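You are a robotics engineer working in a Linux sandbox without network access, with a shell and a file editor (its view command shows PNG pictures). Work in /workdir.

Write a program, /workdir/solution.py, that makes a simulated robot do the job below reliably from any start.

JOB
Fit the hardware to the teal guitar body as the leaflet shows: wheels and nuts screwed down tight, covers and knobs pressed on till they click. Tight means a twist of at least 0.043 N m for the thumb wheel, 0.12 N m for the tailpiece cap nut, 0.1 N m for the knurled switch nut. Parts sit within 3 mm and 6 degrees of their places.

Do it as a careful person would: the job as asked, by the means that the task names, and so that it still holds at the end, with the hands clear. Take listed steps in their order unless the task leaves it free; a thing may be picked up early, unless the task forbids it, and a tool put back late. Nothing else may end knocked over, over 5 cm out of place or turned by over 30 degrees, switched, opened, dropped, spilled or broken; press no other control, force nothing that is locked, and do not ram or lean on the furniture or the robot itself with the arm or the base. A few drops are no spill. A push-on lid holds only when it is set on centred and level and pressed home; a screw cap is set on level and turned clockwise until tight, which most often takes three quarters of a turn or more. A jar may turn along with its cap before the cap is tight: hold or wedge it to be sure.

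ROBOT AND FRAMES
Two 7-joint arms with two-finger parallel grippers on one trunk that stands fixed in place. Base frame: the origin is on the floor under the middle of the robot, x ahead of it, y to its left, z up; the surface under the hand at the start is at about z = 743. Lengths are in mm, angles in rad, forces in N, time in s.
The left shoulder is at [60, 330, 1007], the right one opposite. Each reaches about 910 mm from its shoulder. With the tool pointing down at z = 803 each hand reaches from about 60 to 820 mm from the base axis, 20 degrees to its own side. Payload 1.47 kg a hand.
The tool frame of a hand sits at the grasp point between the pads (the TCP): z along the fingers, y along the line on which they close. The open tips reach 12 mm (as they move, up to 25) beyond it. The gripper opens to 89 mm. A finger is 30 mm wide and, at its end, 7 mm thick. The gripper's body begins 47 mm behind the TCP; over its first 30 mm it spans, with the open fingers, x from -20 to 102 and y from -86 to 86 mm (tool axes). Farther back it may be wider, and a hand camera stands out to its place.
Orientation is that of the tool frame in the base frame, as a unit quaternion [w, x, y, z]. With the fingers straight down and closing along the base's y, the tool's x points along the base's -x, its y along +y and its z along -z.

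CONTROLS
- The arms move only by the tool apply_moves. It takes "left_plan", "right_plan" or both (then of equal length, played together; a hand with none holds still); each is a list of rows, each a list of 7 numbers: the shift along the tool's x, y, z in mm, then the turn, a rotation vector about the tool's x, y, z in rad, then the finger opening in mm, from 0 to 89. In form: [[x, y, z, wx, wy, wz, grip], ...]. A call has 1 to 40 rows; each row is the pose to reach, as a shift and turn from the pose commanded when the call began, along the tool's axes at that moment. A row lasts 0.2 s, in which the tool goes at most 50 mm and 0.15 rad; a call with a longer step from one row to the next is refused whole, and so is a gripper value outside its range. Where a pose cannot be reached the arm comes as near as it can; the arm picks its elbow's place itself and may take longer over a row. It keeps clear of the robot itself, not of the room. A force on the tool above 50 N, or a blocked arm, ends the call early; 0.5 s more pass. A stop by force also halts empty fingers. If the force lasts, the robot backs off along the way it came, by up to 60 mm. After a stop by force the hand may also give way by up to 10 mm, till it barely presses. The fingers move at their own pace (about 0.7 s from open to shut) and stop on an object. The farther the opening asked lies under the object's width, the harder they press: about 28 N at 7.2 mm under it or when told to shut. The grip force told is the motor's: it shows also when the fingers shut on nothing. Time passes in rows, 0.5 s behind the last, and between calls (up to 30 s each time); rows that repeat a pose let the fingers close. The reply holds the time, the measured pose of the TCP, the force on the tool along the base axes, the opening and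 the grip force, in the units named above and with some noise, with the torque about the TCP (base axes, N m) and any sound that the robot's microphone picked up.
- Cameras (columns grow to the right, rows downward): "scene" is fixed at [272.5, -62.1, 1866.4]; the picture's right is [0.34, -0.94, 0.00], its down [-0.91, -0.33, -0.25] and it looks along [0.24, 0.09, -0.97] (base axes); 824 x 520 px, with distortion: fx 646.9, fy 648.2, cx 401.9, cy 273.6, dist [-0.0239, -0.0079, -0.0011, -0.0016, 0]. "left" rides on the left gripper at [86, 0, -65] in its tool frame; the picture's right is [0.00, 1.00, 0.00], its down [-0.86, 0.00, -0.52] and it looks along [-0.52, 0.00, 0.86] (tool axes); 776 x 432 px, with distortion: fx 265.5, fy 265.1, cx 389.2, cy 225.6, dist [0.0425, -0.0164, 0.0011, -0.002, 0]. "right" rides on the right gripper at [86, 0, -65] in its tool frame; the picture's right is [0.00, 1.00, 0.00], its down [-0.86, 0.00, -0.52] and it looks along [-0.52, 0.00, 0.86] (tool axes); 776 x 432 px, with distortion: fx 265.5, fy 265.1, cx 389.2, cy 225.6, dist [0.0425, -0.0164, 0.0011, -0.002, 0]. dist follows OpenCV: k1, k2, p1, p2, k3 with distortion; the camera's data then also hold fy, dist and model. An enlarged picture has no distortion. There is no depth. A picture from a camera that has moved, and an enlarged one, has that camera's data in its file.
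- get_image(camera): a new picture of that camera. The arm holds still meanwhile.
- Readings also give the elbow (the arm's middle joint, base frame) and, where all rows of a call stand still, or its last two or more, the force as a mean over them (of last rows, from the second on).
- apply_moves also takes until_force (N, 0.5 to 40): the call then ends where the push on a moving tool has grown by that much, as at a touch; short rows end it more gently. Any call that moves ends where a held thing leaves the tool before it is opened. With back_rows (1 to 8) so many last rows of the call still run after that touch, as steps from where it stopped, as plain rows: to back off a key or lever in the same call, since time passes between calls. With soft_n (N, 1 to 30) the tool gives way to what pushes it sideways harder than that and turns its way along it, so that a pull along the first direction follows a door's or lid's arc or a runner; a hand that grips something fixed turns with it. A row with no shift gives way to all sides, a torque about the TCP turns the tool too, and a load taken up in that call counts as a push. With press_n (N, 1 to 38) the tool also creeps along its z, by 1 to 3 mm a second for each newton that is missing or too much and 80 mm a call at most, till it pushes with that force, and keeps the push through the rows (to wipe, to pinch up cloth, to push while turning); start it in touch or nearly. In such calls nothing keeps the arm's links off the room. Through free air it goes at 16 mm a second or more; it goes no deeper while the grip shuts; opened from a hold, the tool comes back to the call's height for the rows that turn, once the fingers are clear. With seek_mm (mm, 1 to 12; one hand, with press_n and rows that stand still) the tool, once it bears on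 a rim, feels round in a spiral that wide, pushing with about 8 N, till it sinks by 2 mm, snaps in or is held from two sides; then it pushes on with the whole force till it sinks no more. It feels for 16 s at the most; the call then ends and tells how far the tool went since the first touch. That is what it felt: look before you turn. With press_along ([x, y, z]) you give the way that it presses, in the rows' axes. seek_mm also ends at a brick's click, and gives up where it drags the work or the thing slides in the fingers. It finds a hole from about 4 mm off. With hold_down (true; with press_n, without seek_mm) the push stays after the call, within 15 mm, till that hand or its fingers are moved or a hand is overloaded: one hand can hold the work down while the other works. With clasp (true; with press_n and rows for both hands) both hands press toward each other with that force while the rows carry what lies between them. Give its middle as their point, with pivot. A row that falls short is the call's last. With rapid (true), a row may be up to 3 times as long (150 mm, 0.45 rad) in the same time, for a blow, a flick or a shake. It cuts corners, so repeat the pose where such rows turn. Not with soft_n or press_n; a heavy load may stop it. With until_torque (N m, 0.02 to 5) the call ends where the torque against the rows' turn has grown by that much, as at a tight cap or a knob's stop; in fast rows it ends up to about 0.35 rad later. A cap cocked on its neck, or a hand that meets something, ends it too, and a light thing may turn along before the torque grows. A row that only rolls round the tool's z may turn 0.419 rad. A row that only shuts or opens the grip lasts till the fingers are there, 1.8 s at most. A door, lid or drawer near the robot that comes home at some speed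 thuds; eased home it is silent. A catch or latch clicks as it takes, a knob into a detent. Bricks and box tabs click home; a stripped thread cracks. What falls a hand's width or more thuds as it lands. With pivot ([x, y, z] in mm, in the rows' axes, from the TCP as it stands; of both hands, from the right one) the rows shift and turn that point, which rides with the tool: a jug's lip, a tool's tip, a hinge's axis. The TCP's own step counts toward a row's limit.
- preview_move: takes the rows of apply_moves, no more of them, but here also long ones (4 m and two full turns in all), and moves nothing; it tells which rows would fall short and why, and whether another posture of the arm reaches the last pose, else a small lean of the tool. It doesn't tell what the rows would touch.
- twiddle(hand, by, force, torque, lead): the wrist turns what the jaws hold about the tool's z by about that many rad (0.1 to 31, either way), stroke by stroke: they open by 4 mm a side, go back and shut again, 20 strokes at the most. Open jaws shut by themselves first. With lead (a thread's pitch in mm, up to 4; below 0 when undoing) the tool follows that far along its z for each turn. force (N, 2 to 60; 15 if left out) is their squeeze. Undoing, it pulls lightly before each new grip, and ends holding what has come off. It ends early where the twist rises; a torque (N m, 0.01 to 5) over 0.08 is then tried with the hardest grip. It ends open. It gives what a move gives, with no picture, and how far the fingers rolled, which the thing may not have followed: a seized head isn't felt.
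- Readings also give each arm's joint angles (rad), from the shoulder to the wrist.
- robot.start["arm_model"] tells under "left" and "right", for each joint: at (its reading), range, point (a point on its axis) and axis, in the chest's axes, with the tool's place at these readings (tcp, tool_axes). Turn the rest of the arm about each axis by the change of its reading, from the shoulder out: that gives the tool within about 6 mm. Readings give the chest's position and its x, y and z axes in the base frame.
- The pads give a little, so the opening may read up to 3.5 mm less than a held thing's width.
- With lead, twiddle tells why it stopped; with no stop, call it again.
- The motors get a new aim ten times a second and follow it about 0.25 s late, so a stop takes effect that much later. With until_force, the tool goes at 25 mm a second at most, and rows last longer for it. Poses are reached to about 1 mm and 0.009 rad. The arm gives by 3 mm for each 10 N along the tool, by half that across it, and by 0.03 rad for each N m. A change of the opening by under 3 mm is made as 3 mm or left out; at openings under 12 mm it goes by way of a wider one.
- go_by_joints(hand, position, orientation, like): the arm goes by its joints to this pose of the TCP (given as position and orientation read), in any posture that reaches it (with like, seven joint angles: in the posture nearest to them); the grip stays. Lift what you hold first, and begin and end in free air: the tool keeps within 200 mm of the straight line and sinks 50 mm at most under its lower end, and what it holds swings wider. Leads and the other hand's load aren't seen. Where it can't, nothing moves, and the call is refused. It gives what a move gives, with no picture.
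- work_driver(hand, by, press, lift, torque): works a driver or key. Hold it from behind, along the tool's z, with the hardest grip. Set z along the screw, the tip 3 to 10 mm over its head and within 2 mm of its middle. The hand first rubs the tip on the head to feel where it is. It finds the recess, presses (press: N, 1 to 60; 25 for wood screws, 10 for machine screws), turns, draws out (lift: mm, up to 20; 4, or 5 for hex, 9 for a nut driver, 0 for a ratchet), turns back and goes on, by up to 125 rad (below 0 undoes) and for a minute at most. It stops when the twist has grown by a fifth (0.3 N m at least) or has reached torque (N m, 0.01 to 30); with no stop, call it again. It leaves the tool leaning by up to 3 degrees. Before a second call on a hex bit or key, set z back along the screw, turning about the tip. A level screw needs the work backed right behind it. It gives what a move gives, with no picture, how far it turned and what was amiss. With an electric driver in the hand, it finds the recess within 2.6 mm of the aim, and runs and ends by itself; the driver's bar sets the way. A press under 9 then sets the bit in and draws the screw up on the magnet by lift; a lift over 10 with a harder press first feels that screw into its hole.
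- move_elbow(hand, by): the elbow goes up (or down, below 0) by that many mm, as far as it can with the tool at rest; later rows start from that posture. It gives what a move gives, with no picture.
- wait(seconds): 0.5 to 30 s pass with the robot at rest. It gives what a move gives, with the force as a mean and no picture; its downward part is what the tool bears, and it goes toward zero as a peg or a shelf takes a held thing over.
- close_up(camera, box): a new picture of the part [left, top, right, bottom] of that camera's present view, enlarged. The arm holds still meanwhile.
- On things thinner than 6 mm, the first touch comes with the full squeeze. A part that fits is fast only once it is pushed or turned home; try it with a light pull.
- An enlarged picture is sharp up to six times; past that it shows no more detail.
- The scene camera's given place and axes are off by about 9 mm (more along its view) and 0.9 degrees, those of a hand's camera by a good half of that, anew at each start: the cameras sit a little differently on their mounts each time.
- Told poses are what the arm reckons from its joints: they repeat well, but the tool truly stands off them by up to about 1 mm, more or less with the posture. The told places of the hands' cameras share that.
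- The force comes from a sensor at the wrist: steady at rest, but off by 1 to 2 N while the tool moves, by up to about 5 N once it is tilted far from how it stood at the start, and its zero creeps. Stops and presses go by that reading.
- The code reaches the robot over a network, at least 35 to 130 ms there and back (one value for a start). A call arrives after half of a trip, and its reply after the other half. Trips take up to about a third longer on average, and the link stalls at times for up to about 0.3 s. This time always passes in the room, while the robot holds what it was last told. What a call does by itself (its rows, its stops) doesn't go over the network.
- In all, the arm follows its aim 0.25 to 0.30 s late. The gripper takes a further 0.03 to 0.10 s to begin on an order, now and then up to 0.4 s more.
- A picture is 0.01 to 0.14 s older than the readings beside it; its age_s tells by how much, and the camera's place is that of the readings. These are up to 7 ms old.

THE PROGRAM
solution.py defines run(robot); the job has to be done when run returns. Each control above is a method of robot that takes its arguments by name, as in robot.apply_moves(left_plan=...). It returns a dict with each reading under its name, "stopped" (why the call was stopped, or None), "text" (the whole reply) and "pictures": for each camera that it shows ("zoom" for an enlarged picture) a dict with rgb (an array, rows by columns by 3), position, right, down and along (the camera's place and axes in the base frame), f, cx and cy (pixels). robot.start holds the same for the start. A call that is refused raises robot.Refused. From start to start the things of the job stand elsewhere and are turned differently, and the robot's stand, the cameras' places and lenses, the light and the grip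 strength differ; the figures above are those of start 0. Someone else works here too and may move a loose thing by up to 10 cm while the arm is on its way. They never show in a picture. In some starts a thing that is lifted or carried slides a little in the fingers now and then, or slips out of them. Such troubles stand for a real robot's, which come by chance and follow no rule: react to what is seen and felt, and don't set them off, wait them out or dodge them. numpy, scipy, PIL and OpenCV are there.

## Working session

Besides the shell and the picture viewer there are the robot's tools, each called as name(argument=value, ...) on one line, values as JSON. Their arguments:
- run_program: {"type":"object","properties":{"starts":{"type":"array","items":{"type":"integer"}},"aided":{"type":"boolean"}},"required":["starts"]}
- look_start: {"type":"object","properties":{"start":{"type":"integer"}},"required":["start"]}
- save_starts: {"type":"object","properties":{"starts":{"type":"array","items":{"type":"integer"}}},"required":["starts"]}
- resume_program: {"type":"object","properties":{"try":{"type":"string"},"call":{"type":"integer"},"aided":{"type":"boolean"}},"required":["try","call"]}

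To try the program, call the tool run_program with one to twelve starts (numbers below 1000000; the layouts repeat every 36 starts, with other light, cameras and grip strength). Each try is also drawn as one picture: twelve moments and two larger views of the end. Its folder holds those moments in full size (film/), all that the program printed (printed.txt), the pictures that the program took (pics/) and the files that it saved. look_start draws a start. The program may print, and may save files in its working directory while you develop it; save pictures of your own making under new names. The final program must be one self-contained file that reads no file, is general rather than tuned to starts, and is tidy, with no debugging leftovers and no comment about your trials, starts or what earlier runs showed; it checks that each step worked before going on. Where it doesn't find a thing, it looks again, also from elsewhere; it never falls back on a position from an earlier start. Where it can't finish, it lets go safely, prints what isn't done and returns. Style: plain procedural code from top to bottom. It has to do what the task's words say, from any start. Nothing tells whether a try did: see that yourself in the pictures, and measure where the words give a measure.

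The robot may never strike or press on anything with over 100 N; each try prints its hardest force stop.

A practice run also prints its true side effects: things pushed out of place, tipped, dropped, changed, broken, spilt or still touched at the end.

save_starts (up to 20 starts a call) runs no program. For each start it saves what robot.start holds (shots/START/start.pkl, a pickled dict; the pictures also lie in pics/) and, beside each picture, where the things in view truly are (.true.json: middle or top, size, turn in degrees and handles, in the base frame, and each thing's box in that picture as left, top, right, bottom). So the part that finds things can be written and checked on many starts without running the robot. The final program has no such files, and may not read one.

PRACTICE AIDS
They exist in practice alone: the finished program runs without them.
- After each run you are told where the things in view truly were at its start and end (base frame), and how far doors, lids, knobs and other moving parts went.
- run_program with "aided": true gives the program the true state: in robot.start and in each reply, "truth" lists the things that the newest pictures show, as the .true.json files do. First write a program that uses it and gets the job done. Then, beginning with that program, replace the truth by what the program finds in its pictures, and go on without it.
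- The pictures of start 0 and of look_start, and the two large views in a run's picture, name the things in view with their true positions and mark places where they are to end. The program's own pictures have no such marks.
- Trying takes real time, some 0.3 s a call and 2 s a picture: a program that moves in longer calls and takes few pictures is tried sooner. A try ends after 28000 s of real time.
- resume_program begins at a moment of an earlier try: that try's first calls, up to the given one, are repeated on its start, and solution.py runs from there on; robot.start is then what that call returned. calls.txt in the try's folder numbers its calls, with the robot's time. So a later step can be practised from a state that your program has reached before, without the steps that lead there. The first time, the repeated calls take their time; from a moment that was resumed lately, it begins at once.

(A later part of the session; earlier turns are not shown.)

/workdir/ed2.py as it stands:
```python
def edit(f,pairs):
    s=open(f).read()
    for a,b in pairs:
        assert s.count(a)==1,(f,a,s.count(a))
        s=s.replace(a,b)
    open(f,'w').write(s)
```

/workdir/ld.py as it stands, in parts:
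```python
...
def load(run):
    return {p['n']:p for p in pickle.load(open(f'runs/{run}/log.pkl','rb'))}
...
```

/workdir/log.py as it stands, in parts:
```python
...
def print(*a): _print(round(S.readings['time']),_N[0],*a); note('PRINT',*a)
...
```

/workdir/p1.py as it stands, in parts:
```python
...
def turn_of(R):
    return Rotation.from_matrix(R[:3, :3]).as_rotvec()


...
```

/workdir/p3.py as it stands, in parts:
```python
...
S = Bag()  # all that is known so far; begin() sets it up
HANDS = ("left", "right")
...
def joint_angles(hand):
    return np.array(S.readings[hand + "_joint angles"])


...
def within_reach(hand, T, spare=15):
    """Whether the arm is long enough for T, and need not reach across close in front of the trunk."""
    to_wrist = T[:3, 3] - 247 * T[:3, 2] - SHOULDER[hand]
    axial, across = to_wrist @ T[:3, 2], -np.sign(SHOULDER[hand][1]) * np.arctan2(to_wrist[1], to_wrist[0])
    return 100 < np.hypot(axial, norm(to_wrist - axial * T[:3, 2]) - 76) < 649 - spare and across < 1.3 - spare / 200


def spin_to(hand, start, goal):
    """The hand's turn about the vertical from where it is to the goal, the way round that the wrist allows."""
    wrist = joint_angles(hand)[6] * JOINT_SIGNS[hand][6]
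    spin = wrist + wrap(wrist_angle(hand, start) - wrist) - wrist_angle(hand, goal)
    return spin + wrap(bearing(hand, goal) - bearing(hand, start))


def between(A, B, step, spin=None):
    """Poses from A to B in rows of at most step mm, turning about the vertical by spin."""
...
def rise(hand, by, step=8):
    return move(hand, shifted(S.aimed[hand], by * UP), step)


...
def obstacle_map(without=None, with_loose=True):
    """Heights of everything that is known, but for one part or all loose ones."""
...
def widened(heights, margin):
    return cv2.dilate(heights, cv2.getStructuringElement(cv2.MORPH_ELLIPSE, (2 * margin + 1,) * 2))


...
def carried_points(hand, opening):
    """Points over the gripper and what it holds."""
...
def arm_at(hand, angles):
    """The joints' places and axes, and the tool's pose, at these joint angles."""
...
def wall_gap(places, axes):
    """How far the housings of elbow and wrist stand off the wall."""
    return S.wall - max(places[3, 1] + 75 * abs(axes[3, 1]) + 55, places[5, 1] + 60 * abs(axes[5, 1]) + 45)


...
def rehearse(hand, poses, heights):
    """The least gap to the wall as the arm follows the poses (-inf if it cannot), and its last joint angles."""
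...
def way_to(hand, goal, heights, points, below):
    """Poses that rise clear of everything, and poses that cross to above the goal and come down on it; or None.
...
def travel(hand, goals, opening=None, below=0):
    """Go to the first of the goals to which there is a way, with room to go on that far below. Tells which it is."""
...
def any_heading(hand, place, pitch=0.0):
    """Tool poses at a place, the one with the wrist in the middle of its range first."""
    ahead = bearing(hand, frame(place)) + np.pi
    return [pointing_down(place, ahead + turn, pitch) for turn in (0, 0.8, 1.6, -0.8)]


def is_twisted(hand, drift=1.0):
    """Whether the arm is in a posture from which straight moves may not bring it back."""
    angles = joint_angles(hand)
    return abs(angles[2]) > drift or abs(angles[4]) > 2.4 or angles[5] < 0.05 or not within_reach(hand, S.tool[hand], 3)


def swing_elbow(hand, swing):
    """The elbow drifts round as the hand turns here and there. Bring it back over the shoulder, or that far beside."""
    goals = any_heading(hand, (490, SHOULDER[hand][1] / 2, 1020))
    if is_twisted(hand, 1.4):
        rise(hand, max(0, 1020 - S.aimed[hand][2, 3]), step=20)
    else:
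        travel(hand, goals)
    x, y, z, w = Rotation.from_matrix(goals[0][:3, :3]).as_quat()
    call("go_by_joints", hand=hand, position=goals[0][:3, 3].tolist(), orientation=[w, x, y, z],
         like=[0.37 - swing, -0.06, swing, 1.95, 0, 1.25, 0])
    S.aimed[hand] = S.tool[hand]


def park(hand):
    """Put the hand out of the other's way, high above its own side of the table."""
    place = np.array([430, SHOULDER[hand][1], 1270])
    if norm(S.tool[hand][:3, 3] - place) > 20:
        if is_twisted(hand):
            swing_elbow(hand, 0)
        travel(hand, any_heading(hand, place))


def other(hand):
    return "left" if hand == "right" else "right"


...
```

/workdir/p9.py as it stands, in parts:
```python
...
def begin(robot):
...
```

```bash
cd /workdir && cat p9.py; ls runs/049_start67; head -c 3000 runs/049_start67/calls.txt; cat log.py; cat ld.py
```

```text
# ---------------------------------------------------------------- the job

def begin(robot):
    start = robot.start
    S.robot, S.readings, S.arm_model = robot, start, start["arm_model"]
    S.chest = frame(start["chest position"], turn_of(np.transpose(start["chest axes"])))
    S.tool = {hand: tool_in(start, hand) for hand in HANDS}
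    S.aimed = dict(S.tool)
    S.opening = {hand: 89 for hand in HANDS}
    S.held = {hand: None for hand in HANDS}
    S.in_hand = {}
    S.lens = {hand: view_of(start["pictures"][hand]) for hand in HANDS}
    S.mount = {hand: inv(S.tool[hand]) @ S.lens[hand].told for hand in HANDS}
    S.body = S.mat = S.board = S.leaflet = None
    S.body_by = {}  # the arms reckon places a little differently
    S.clearest = {}
    S.wall, S.wall_seen = SHOULDER["left"][1] + 150, False
    S.loose, S.fitted = [], []
    S.missing = None  # the kind of the part that last went missing; it may have fallen over
    S.last_seen, S.lost_at, S.searched_in_vain = None, np.mean(VIEWPOINTS["left"], axis=0), False
    S.clicks = 0


def first_view(hand):
    start = S.robot.start
    return hand_view(hand, start["pictures"][hand], tool_in(start, hand), start[hand + "_grip_width"])


def get_bearings():
    """Find the body, calibrate both hand cameras on it, and find the parts and what stands around."""
    S.body = body_in(first_view("right"))
    for hand in ("right", "left"):
        for attempt in range(3):
            try:
                if S.body is None or attempt:
                    use(hand)
                    S.body = find_body(hand)
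                calibrate(hand)
                note_surroundings(first_view(hand))
                search([(x, y, 1010) for x, y in VIEWPOINTS[hand]], lambda: False)
                if hand == "left":
                    search(MORE_VIEWPOINTS, all_found)
                break
            except Setback as why:
                print(why)
        else:
            raise Stuck(f"the {hand} hand cannot get its bearings on the guitar body")


def holder():
    return next((hand for hand in HANDS if S.held[hand] is not None), None)


def draw_back():
    """After a setback: note a part that has left the fingers, and lift the working hand clear."""
    hand = min(HANDS, key=lambda one: S.tool[one][2, 3])
    if S.held[hand] is not None:
        pause(hand)
        try:
            check_hold(hand)
        except Setback as why:
            print(why)
    room = headroom(widened(obstacle_map(), 10), S.tool[hand], carried_points(hand, S.opening[hand]))
    if room < 10:
        rise(hand, min(10 - room, 50), step=5)
    if is_twisted(hand, 1.2):
        swing_elbow(hand, 0)


def take_upright(step):
    """Take a part for this step; one that has fallen over is stood up first. Tells with which hand."""
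    for _ in range(6):
        hand = holder() or take(find(step.kind), step)
        if is_upright(S.held[hand].kind):
            return hand
        lay_aside(hand)
    raise Setback(f"the {step.kind} does not stay upright")


def fit_part(step):
    """Do one step of the leaflet; after a setback, look how things stand and go on from there."""
    S.clicks, clumsy, maybe_seated = 0, 0, False
    for attempt in range(16):
        try:
            if attempt:
                draw_back()
            if clumsy >= 2 and holder():
                lay_aside(holder())
                clumsy = 0
            hand, T = inspect(step) if maybe_seated and not holder() else (None, None)
            if T is None:
                hand = take_upright(step)
                S.clicks, maybe_seated = 0, True
                seat(hand, step)
                hand, T = inspect(step)
            if T is None:
                raise Setback(f"the {step.kind} is not on its seat")
            if step.thread:
                if not screw(hand, step, T):
                    if step.kind == "switch nut" and is_home(step, T):  # it has fallen on its seat upside down
                        S.loose.append(new_part("switch nut on its head", S.body @ T, 1))
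                        maybe_seated = False
                    raise Setback(f"the {step.kind} does not get tight")
                hand, T = inspect(step)
            elif step.clicks and not (S.clicks and is_home(step, T)):
                push_home(hand, step, T)
                hand, T = inspect(step)
            if not is_home(step, T):
                if T is not None and not step.thread:  # it is to be taken off and set on anew
                    S.loose.append(new_part(step.kind, S.body @ T, 1))
                    maybe_seated = False
                raise Setback(f"the {step.kind} is not home")
            on_body = level((*step.at, step.home), np.pi * round(yaw_of(T) / np.pi))
            S.fitted.append(new_part(step.kind, None, 1, on_body))
            return
        except Setback as why:
            print(why)
            clumsy += holder() is not None
    raise Stuck(f"the {step.kind} could not be fitted")


def clear_away():
    """Lay down what is held, and take both hands away from the work."""
    for action in (draw_back, lambda: holder() and lay_aside(holder()), lambda: park("right"), lambda: park("left")):
        try:
            action()
        except Setback as why:
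            print(why)


def run(robot):
    begin(robot)
    try:
        get_bearings()
        for step in STEPS:
            fit_part(step)
        print("All the hardware is fitted.")
    except Stuck as why:
        print(f"Stopped: {why}. Not fitted: {', '.join(step.kind for step in STEPS[len(S.fitted):])}.")
    clear_away()
calls.txt
film
film.png
log.pkl
pics
printed.txt
solution.py
trace.txt
1 1.6 s apply_moves
2 5.1 s go_by_joints


import pickle as _pk, time as _tm, inspect as _ins, sys as _sys
LOG=[]; _N=[0]; _TR=[None]; _F=open('trace.txt','w')
def fmt(T): return f"{np.round(T[:3,3],2).tolist()} {np.round(turn_of(T),3).tolist()}"
_print=print
def note(*a): _print(*a,file=_F,flush=True)
def _where():
    f=_sys._getframe(2); out=[]
    while f and len(out)<4:
        if f.f_code.co_name not in('run','_run','_w','fit_part','resume','go','look','play','move','<module>','_run_code','_run_module_as_main'): out.append(f.f_code.co_name)
        f=f.f_back
    return '<'.join(out)
_call=call
def call(control,**a):
    try: r=_call(control,**a)
    except Exception as e: note('REFUSED',control,e); raise
    _N[0]+=1; w=_where()
    if r.get('truth') is not None: _TR[0]=r['truth']
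    for k,p in (r.get('pictures') or {}).items():
        if control=='close_up' and 'survey' in w and not (KEEP_ALL or S.missing): continue
        p=dict(p); p['rgb']=cv2.imencode('.png',p['rgb'])[1]; p['hand']=a.get('camera'); p['tag']=w; p['n']=_N[0]; p['mount']=S.mount[a['camera']].copy() if a.get('camera') in S.mount else None
        p['r']={k:v for k,v in S.readings.items() if k not in('pictures','text','arm_model','truth')}; p['truth']=r.get('truth'); p['S']=_pk.dumps(_state()); LOG.append(p)
    h=a.get('hand') or a.get('camera') or ('left' if 'left_plan' in a else 'right')
    if control in('get_image','close_up'):
        if not (control=='close_up' and 'survey' in w): note(_N[0],control,h,w)
    else:
        extra=' | '.join(l for l in r['text'].split('\n') if not l.startswith(('left','right','chest','time','hardest','stops so')))
        note(_N[0],r['time'],control[:7],h[0],w,r[h+'_position'],'F',r[h+'_wrist_force'],'M',r[h+'_wrist_torque'],'w',r[h+'_grip_width'],'hd',round(yaw_of(S.tool[h]),2),'j3/7',r[h+'_joint angles'][2],r[h+'_joint angles'][6],'gap',round(wall_gap(*arm_at('left',joint_angles('left'))[:2])),extra.replace('the force on the tool changed by as much as was asked; the commanded pose now lies on the row\'s line, as far along as the tool got','TOUCH'))
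    return r
KEEP_ALL=False
def _state():
    d={k:v for k,v in S.__dict__.items() if k not in('robot','readings','lens')}
    d['lens']={h:Bag(f=v.f,centre=v.centre,size=v.size) for h,v in S.lens.items()}
    d['readings']={k:v for k,v in S.readings.items() if k not in('pictures','text','arm_model','truth')}
    return d
def checkpoint(tag):
    note('CHECKPOINT',tag,_N[0]); _pk.dump(_state(),open(f'state_{_N[0]}.pkl','wb'))
def restore(robot,path,n):
    S.__dict__.update(_pk.load(open(f'/workdir/{path}/state_{n}.pkl','rb'))); S.robot=robot; _N[0]=n; S.__dict__.setdefault('missing',None); S.__dict__.setdefault('searched_in_vain',False); S.__dict__.setdefault('clearest',{})
def dump(): _pk.dump(LOG,open('log.pkl','wb'))
def _trace(name,after):
    f=globals()[name]
    def _w(*a,**k):
        r=f(*a,**k); note('   >',name,after(r,*a,**k)); return r
    globals()[name]=_w
_ag=agreement; _SH=[0]
def agreement(*a,**k):
    r=_ag(*a,**k); _SH.append(r[0]); return r
_look=look
def look(*a,**k):
    _SH[:]=[0]; return _look(*a,**k)
_trace('see_again',lambda r,h,p,rad:f'{p.kind} change {r:.2f} clear {p.clearness:.2f} {fmt(p.pose)}')
_trace('see_body',lambda r,h:f'{r} {max(_SH):.2f} {fmt(S.body)}')
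_trace('aim',lambda r,h,st:f'share {max(_SH):.2f} hand {fmt(S.in_hand[h]@FINGERS_DOWN)} body {fmt(S.body)} part-on-body {fmt(inv(S.body)@S.tool[h]@S.in_hand[h])}')
_trace('ease_down',lambda r,h,st:f'{r} {fmt(inv(S.body)@S.tool[h]@S.in_hand[h])}')
_trace('catch_thread',lambda r,h:f'{r}')
_trace('approach',lambda r,p,st:f'{p.kind} {r[0]} cost {r[1].cost:.0f} pitch {r[1].pitch} opening {r[1].opening} {fmt(p.pose)}')
_trace('inspect',lambda r,st:f'{st.kind} share {max(_SH):.2f} {None if r[1] is None else fmt(r[1])} TRUTH '+str([(t['name'][-6:],t['centre'],t.get('yaw'),t.get('tilt'),t.get('foot_top_z')) for t in (_TR[0] or []) if st.kind.split()[-1] in t['name'] and norm(np.array(t['centre'][:2])-apply(S.body,(*st.at,0))[:2])<20]))
_run=run
def print(*a): _print(round(S.readings['time']),_N[0],*a); note('PRINT',*a)
_fit_part=fit_part
def fit_part(step):
    checkpoint(f'{len(S.fitted)} {step.kind}'); _fit_part(step); dump()
def resume(robot,path,n,last=16):
    restore(robot,path,n)
    try:
        for step in STEPS[len(S.fitted):last]: fit_part(step)
    except Stuck as why: print('STUCK',why)
    clear_away()
def run(robot):
    try: (go if 'go' in globals() else _run)(robot)
    except Exception as e:
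        import traceback; note(traceback.format_exc()); _print('CRASH',repr(e)[:150],[(f.name,f.lineno) for f in traceback.extract_tb(e.__traceback__)][-4:])
    finally: dump()
for f in ('p1','p2','p3','p4','p5','p6','p7','p9','dv'): exec(open(f+'.py').read())
def load(run):
    return {p['n']:p for p in pickle.load(open(f'runs/{run}/log.pkl','rb'))}
def get(L,n):
    p=dict(L[n]); S.fallen=set(); S.missing=None; S.__dict__.update(pickle.loads(p['S'])); S.missing=S.missing or (STEPS[len(S.fitted)].kind if S.fallen else None); p['rgb']=cv2.imdecode(p['rgb'],1); h=p['hand']
    if h=='scene': return view_of(p),h
    return hand_view(h,p,S.tool[h],width(h)),h
def fmt(T): return f"{np.round(T[:3,3],2).tolist()} {np.round(turn_of(T),3).tolist()}"
```

save_starts(starts=[67])

```text
shots/67: start.pkl, pics/000_scene.true.json, pics/000_right.true.json, pics/000_left.true.json
```

```bash
cd /workdir && cat runs/049_start67/trace.txt | head -3; cat > t67.py <<'E'
exec(open('ld.py').read())
import pickle
st=pickle.load(open('shots/67/start.pkl','rb'))
class R: pass
r=R(); r.start=st
begin(r)
for h in HANDS: print(h, st[h+'_position'], st[h+'_joint angles'], is_twisted(h), wall_gap(*arm_at(h,joint_angles(h))[:2]), within_reach(h,S.tool[h],3))
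print(S.arm_model['left']['range'])
E
python t67.py
```

```text
1 1.6 apply_m l rise<swing_elbow<park<use [502.7, 364.2, 1054.7] F [0.1, 0.0, 0.1] M [0.0, 0.02, 0.0] w 88.8 hd -0.01 j3/7 -2.061 2.288 gap 89 
2 5.1 go_by_j l swing_elbow<park<use<calibrate [490.1, 164.8, 1020.4] F [0.1, 0.0, -0.4] M [-0.01, 0.03, 0.0] w 88.8 hd 2.78 j3/7 -0.141 0.007 gap 36 
PRINT the left hand has no free way
left [502.7, 364.2, 1054.7] [1.192, 1.11, -2.061, 1.829, 0.972, 1.868, 2.288] True 88.61246905930489 True
right [381.5, -87.6, 1087.3] [0.808, -0.26, -0.14, 1.963, -0.035, 1.433, -2.463] False 524.3363703129421 True
[[-3.05433, 3.05433], [-2.02458, 2.05949], [-3.05433, 3.05433], [-0.05236, 3.15905], [-3.05433, 3.05433], [-1.65806, 3.10669], [-3.05433, 3.05433]]
```

View /workdir/runs/049_start67/film.png

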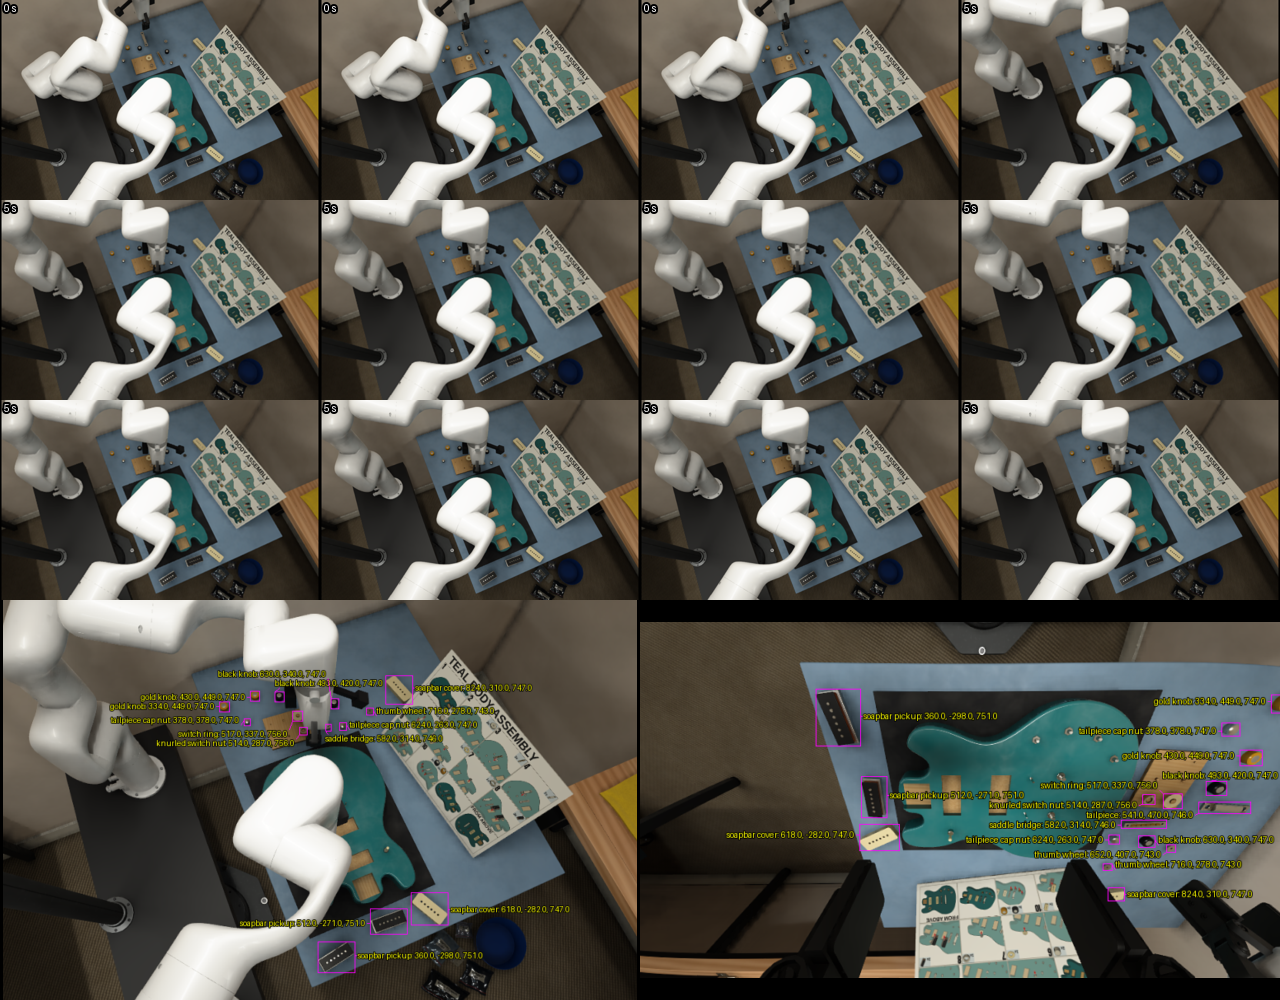

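```bash
cd /workdir && cat >> t67.py <<'E'
from scipy.optimize import least_squares
hand='left'
G=any_heading(hand,(490,165,1020))[0]
def ik(j3):
    def f(a):
        T=arm_at(hand,a)[2]; return np.r_[T[:3,3]-G[:3,3],300*turn_of(G@inv(T)),300*(a[2]-j3)]
    return least_squares(f,[0.37-j3,-0.06,j3,1.95,0,1.25,0]).x
for j3 in(-0.3,-0.141,-0.05,0,0.1,0.3):
    a=ik(j3); S.readings=dict(st); S.readings['left_joint angles']=a.tolist(); S.tool['left']=S.aimed['left']=G
    H=widened(obstacle_map(),10)
    out=[]
    for place in([430,330,1270],[430,280,1270]):
      for g in any_heading(hand,np.array(place)):
        out.append(round(rehearse(hand,between(G,g,45,spin_to(hand,G,g)),H)[0]) if np.isfinite(rehearse(hand,between(G,g,45,spin_to(hand,G,g)),H)[0]) else None)
        out.append(way_to(hand,g,H,carried_points(hand,89),0) is not None)
    print(j3,np.round(a,2),round(wall_gap(*arm_at(hand,a)[:2])),out)
E
python t67.py; grep -n "S.wall" p*.py; grep -h "go_by_j" runs/04[1-9]*/trace.txt | awk '{print $4,$5,$(NF-3),$(NF-2),$NF}' | head -30
```

```text
left [502.7, 364.2, 1054.7] [1.192, 1.11, -2.061, 1.829, 0.972, 1.868, 2.288] True 88.61246905930489 True
right [381.5, -87.6, 1087.3] [0.808, -0.26, -0.14, 1.963, -0.035, 1.433, -2.463] False 524.3363703129421 True
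[[-3.05433, 3.05433], [-2.02458, 2.05949], [-3.05433, 3.05433], [-0.05236, 3.15905], [-3.05433, 3.05433], [-1.65806, 3.10669], [-3.05433, 3.05433]]
-0.3 [ 0.67 -0.06 -0.3   1.95 -0.02  1.25  0.02] 33 [-5, False, -2, False, 1, False, -7, False, 3, False, 5, False, 7, False, 1, False]
-0.141 [ 0.51 -0.06 -0.14  1.95 -0.01  1.25  0.01] 36 [5, False, 7, False, 9, False, 3, False, 10, True, 12, True, 14, True, 9, True]
-0.05 [ 0.42 -0.06 -0.05  1.95 -0.    1.25  0.  ] 37 [10, False, 12, False, 14, False, 8, False, 15, True, 17, True, 18, True, 13, True]
0 [ 0.37 -0.06  0.    1.95 -0.    1.25 -0.  ] 38 [12, False, 15, False, 17, True, 10, False, 17, True, 19, True, 21, True, 16, True]
0.1 [ 0.26 -0.06  0.1   1.95  0.01  1.25 -0.  ] 39 [17, True, 19, True, 21, True, 15, True, 22, True, 23, True, 25, True, 20, True]
0.3 [ 0.06 -0.06  0.3   1.95  0.02  1.25 -0.02] 42 [24, True, 26, True, 28, True, 22, True, 28, True, 30, True, 31, True, 27, True]
p3.py:271:    heights[:, cells(np.array([0, S.wall - 8]))[1]:] = 2000
p3.py:324:    return S.wall - max(places[3, 1] + 75 * abs(axes[3, 1]) + 55, places[5, 1] + 60 * abs(axes[5, 1]) + 45)
p4.py:156:    if not S.wall_seen and (wall := find_wall(view)) is not None:
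p4.py:157:        S.wall, S.wall_seen = wall, True
p5.py:213:    box = (max(x - reach, 150), min(x + reach, 1000), max(y - reach, -560), min(y + reach, S.wall - 20))
p5.py:295:        place = np.clip(x, 380, 730 if far else 660), np.clip(y, -330, S.wall - 190), z
p9.py:19:    S.wall, S.wall_seen = SHOULDER["left"][1] + 150, False
l swing_elbow<use<approach<take 0.007 -0.002 153
l swing_elbow<use<search<get_bearings 0.206 -0.01 110
l swing_elbow<use<approach<take 0.154 -0.005 109
r swing_elbow<use<calibrate<get_bearings -0.154 0.005 24
r swing_elbow<use<approach<take -0.129 0.009 42
l swing_elbow<use<approach<take 0.11 -0.007 54
l swing_elbow<park<use<calibrate 0.096 -0.003 39
l swing_elbow<use<approach<take 0.101 -0.009 152
l swing_elbow<draw_nearer<take<far_test 0.162 -0.012 106
l swing_elbow<draw_nearer<take<far_test 0.162 -0.012 106
l swing_elbow<draw_nearer<take<far_test 0.18 -0.016 106
l swing_elbow<draw_nearer 0.166 -0.007 106
l swing_elbow<draw_nearer 0.169 -0.003 106
l swing_elbow<draw_nearer 0.171 -0.007 106
l swing_elbow<draw_nearer 0.131 -0.005 106
l swing_elbow<draw_nearer 0.127 -0.009 106
l swing_elbow<draw_nearer 0.136 -0.009 106
r swing_elbow<draw_nearer -0.101 0.0 83
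l swing_elbow<draw_nearer 0.162 -0.012 106
l swing_elbow<draw_nearer 0.166 -0.012 106
l swing_elbow<draw_nearer 0.15 -0.002 106
l swing_elbow<use<approach 0.148 -0.005 106
l swing_elbow<draw_nearer 0.154 -0.01 105
l swing_elbow<use<approach 0.202 -0.012 107
l swing_elbow<draw_nearer 0.201 -0.012 106
l swing_elbow<use<approach 0.208 -0.01 107
r swing_elbow<draw_nearer -0.093 0.007 83
r swing_elbow<use<approach -0.021 0.005 83
l swing_elbow<draw_nearer 0.117 -0.007 105
l swing_elbow<use<approach 0.033 -0.003 103
```

```bash
cd /workdir && cat p4.py
```

```text
# ---------------------------------------------------------------- finding the body and the surroundings

BODY_PLAN = joined(*[FITTINGS[at] for at in CAVITIES], NECK_POCKET, mark(OUTLINE, 0, spacing=8))
BODY_SLACK = (10, 10, 10, 0.02, 0.02, 0.03)
TABLE_BOX = (150, 900, -520, 620)


def body_shape():
    """The body with all that is fitted to it so far."""
    return joined(NECK_POCKET, *FITTINGS.values(), *[carried(PARTS[p.kind].shape, p.on_body) for p in S.fitted])


def body_in(view):
    """The body's pose in a wide picture, or None."""
    shape, flat = body_shape(), flattened(view, table_z() + BODY_HEIGHT, TABLE_BOX, 2.5)
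    for _, T in candidates(flat, BODY_PLAN, 0, np.arange(-np.pi, np.pi, 0.03), 2, 0.3):
        T = fit([view], shape, T, (10, 10, 10, 0.01, 0.01, 0.05), (6, 5, 4, 3, 2, 1.5))
        share, count = agreement(view, shape, T)
        if share > 0.5 and count > 150:
            return T
    return None


def find_body(hand):
    """Look for the body from above the table, from one place after another."""
    for x, y in ((560, -60), (520, 120), (560, -220), (650, 0), (430, 0)):
        travel(hand, any_heading(hand, (x, y, 1030)))
        T = body_in(look(hand))
        if T is not None:
            return T
    raise Setback("the guitar body is not to be seen")


def body_near(view, shape):
    """The body's pose in a picture from a camera whose mount is not yet known, or None."""
    found = []
    for z in (0, -7, 7, -14, 14):
        nearby = np.array([shifted(S.body, (x, y, z)) for x, y in product(np.arange(-24, 25, 1.5), repeat=2)])
        T = fit([view], shape, best_of(view, shape, nearby, 4), BODY_SLACK, (4, 4, 3, 3, 2, 1.5, 1))
        found.append((agreement(view, shape, T)[0], T))
        if found[-1][0] > 0.78:
            break
    share, T = max(found, key=lambda one: one[0])
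    return T if share > 0.6 else None


def calibrate(hand):
    """Find how the camera truly sits on the hand: turn the wrist above the body, then touch its top once."""
    use(hand)
    spot = apply(S.body, (0, 70, 115))
    shape, views = body_shape(), []
    ahead = bearing(hand, frame(spot)) - np.pi
    for place, turn in ((apply(S.body, (0, -40, 115)), 0), (spot, 0), (spot, -2.1), (spot, 2.1)):
        travel(hand, [pointing_down(place, ahead + turn * share) for share in (1, 0.8, 0.6)], opening=89)
        view = look(hand, apply(S.tool[hand], [(30, -165, 115), (30, 165, 115)]))
        T = body_near(view, shape)
        if T is None:
            raise Setback("the body's edges are not where they were")
        view.from_body = inv(T) @ view.camera
        views.append(view)

    def misfit(x):
        body, mount = S.body @ frame(x[:3], x[3:6]), frame(x[6:9], x[9:])
        gaps = [inv(body @ view.from_body) @ view.told @ mount for view in views]
        return np.concatenate([np.r_[G[:3, 3], 150 * turn_of(G)] for G in gaps] + [x[6:] / MOUNT_SLACK * 0.1])

    x = least_squares(misfit, np.zeros(12), x_scale=[1, 1, 1, 0.01, 0.01, 0.01] * 2).x
    for view in views:
        view.camera = view.told @ frame(x[6:9], x[9:])
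    body = fit(views, shape, S.body @ frame(x[:3], x[3:6]), BODY_SLACK, (1.5, 1, 0.8), MOUNT_SLACK)
    if np.mean([agreement(view, shape, body)[0] for view in views]) < 0.66:
        raise Setback("the pictures of the body do not agree")
    above = pointing_down(apply(body, (0, 70, 25 + 22)), ahead)
    S.opening[hand] = 19
    move(hand, pointing_down(spot, ahead), step=20)
    move(hand, above, step=20, rest=1)
    if not lower(hand, 44, force=2, step=1):
        raise Setback("the fingers did not feel the body's top")
    pause(hand)
    touch = apply(S.tool[hand], (0, 0, tip_reach(width(hand))))
    move(hand, above, step=10)
    higher = apply(inv(body), touch)[2] * UP
    S.mount[hand] = inv(views[0].tool) @ shifted(views[0].camera, higher)
    S.body = S.body_by[hand] = shifted(body, higher)


def find_leaflet(view):
    """The white leaflet leans back behind the body. Tells how clearly its foot and sides show, and its pose."""
    up, half = np.array([np.sin(LEAFLET.lean), 0, np.cos(LEAFLET.lean)]), LEAFLET.width / 2
    foot = [((0, y, 0) + 4 * up, (-7, y, 0)) for y in np.linspace(8 - half, half - 8, 24)]
    sides = [((0, side * (half - 5), 0) + h * up, (0, side * (half + 5), 0) + h * up)
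             for side in (-1, 1) for h in np.linspace(8, 200, 12)]
    pairs = np.array(foot + sides)
    red = np.where(unblocked(view), np.log(cv2.blur(view.rgb[..., 0], (2, 2)) + np.float32(30)), np.nan)
    places = np.array([(S.body[0, 3] + x, S.body[1, 3] + y, table_z())
                       for x in np.arange(150, 391, 4) for y in np.arange(-150, 151, 5)])
    found = []
    for yaw in np.arange(-0.3, 0.31, 0.02):
        pixels = project(view, places[:, None, None] + apply(level((0, 0, 0), yaw), pairs))
        inside, outside = (np.where(in_picture(view, at), sample(red, at), np.nan) for at in np.moveaxis(pixels, 2, 0))
        not_paper = inside <= np.nanpercentile(red, 85)
        score = np.nansum(np.where(not_paper, -0.5, np.minimum((inside - outside) / 0.3, 1)), axis=1) / len(pairs)
        found.append((score.max(), level(places[score.argmax()], yaw)))
    return max(found, key=lambda one: one[0])


def find_wall(view):
    """The wall stands along the table's left edge. Tells its y, or None."""
    x, y = S.body[:2, 3]
    flat = flattened(view, table_z(), (x, x + 350, y + 400, y + 850), 3)
    rgb = sample(view.rgb, flat.pixels) + 10.0
    blueness = np.ma.median(np.ma.array(np.log(rgb[..., 2] / rgb[..., 0]), mask=~flat.valid), axis=0)
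    drop = (blueness[:-6] - blueness[6:]).filled(0)
    if drop.max() < 0.15:
        return None
    return flat.origin[1] + flat.cell * (np.median(np.flatnonzero(drop > 0.6 * drop.max())) + 3)


def find_mat(view):
    """The mat lies under the body. Tells how clearly it shows, and its pose."""
    T = level(apply(S.body, (0, 20, -BODY_HEIGHT)), yaw_of(S.body))
    nearby = np.array([shifted(T, (x, y, 0)) for x, y in product(np.arange(-110, 111, 4), repeat=2)])
    T = fit([view], MAT.shape, best_of(view, MAT.shape, nearby, 2), (10, 10, 0.3, 0.001, 0.001, 0.1), (6, 4, 3, 2))
    share, count = agreement(view, MAT.shape, T)
    return share * min(1, count / 170), T


def find_board(view):
    """The peg board is a patch of wood's colour among other colours. Tells how clearly it shows, and its pose."""
    flat = flattened(view, table_z() + BOARD.height, TABLE_BOX, 3)
    red, _, blue = sample(view.rgb, flat.pixels).transpose(2, 0, 1) + 10.0
    wood = np.where(flat.valid, red > np.maximum(1.36 * blue, np.median(view.rgb[..., 0])), 0.4).astype(np.float32)
    x, y = np.mgrid[-32:33, -32:33] * flat.cell
    found = []
    for yaw in np.arange(0, np.pi, 0.05):
        spun = (x + 1j * y) * np.exp(-1j * yaw)
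        beyond = np.maximum(abs(spun.real) - BOARD.length / 2, abs(spun.imag) - BOARD.width / 2)
        inside, around = (beyond < 0) & (beyond > -25), (beyond > 0) & (beyond < 12)
        score = cv2.filter2D(wood, -1, inside / inside.sum() - around / around.sum())
        place = flat.origin + flat.cell * np.array(np.unravel_index(score.argmax(), score.shape))
        found.append((score.max(), level((*place, table_z()), yaw)))
    score, T = max(found, key=lambda one: one[0])
    T = fit([view], BOARD.shape, T, (3, 3, 0.3, 0.001, 0.001, 0.05), (3, 2, 1.5))
    return agreement(view, BOARD.shape, T)[0] * (score > 0.65), T


def note_surroundings(view):
    """Whatever of mat, peg board, leaflet and wall a wide picture shows well, or better than it was seen before."""
    for name, finder in (("mat", find_mat), ("board", find_board), ("leaflet", find_leaflet)):
        clearness, T = finder(view)
        if clearness > min(S.clearest.get(name, 0.4), 0.95):
            S.clearest[name] = clearness
            setattr(S, name, T)
    if not S.wall_seen and (wall := find_wall(view)) is not None:
        S.wall, S.wall_seen = wall, True
```

```bash
cd /workdir && python - <<'E'
from ed2 import edit
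edit('p3.py',[('''    if is_twisted(hand, 1.4):
        rise(hand, max(0, 1020 - S.aimed[hand][2, 3]), step=20)
    else:
        travel(hand, goals)
''','''    if not is_twisted(hand, 1.4):
        with suppress(NoWay):
            travel(hand, goals)
    if S.aimed[hand][2, 3] < 1010:
        rise(hand, 1020 - S.aimed[hand][2, 3], step=20)
'''),('''        if is_twisted(hand):
            swing_elbow(hand, 0)
        travel(hand, any_heading(hand, place))
''','''        if is_twisted(hand):
            swing_elbow(hand, 0)
        try:
            travel(hand, any_heading(hand, place))
        except NoWay:  # the elbow leans toward the wall
            swing_elbow(hand, 0.4)
            travel(hand, any_heading(hand, place))
''')])
E
head -30 p1.py; grep -n "swing_elbow" p*.py; ls shots | wc -l
```

```text
"""Fit the hardware to the teal guitar body, in the leaflet's order.

Every thing is a small edge model. The hand cameras find it by matching that model, first in a
picture flattened onto the table, then in close-ups. Poses are 4 x 4 matrices; mm, rad, N.
"""
from itertools import cycle, islice, product
from types import SimpleNamespace as Bag

import cv2
import numpy as np
from numpy.linalg import inv, norm, pinv
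from scipy import fft
from scipy.optimize import least_squares, linprog
from scipy.spatial.transform import Rotation

UP = np.array([0.0, 0.0, 1.0])


# ---------------------------------------------------------------- geometry

def unit(v):
    return v / np.maximum(norm(v, axis=-1, keepdims=True), 1e-12)


def wrap(angle):
    return (angle + np.pi) % (2 * np.pi) - np.pi


def frame(place=(0, 0, 0), turn=(0, 0, 0)):
    T = np.eye(4)
p3.py:432:def swing_elbow(hand, swing):
p3.py:451:            swing_elbow(hand, 0)
p3.py:455:            swing_elbow(hand, 0.4)
p3.py:468:        swing_elbow(hand, 0)
p6.py:172:                swing_elbow(hand, swing)
p6.py:223:    swing_elbow(hand, 0)
p9.py:69:        swing_elbow(hand, 0)
35
```

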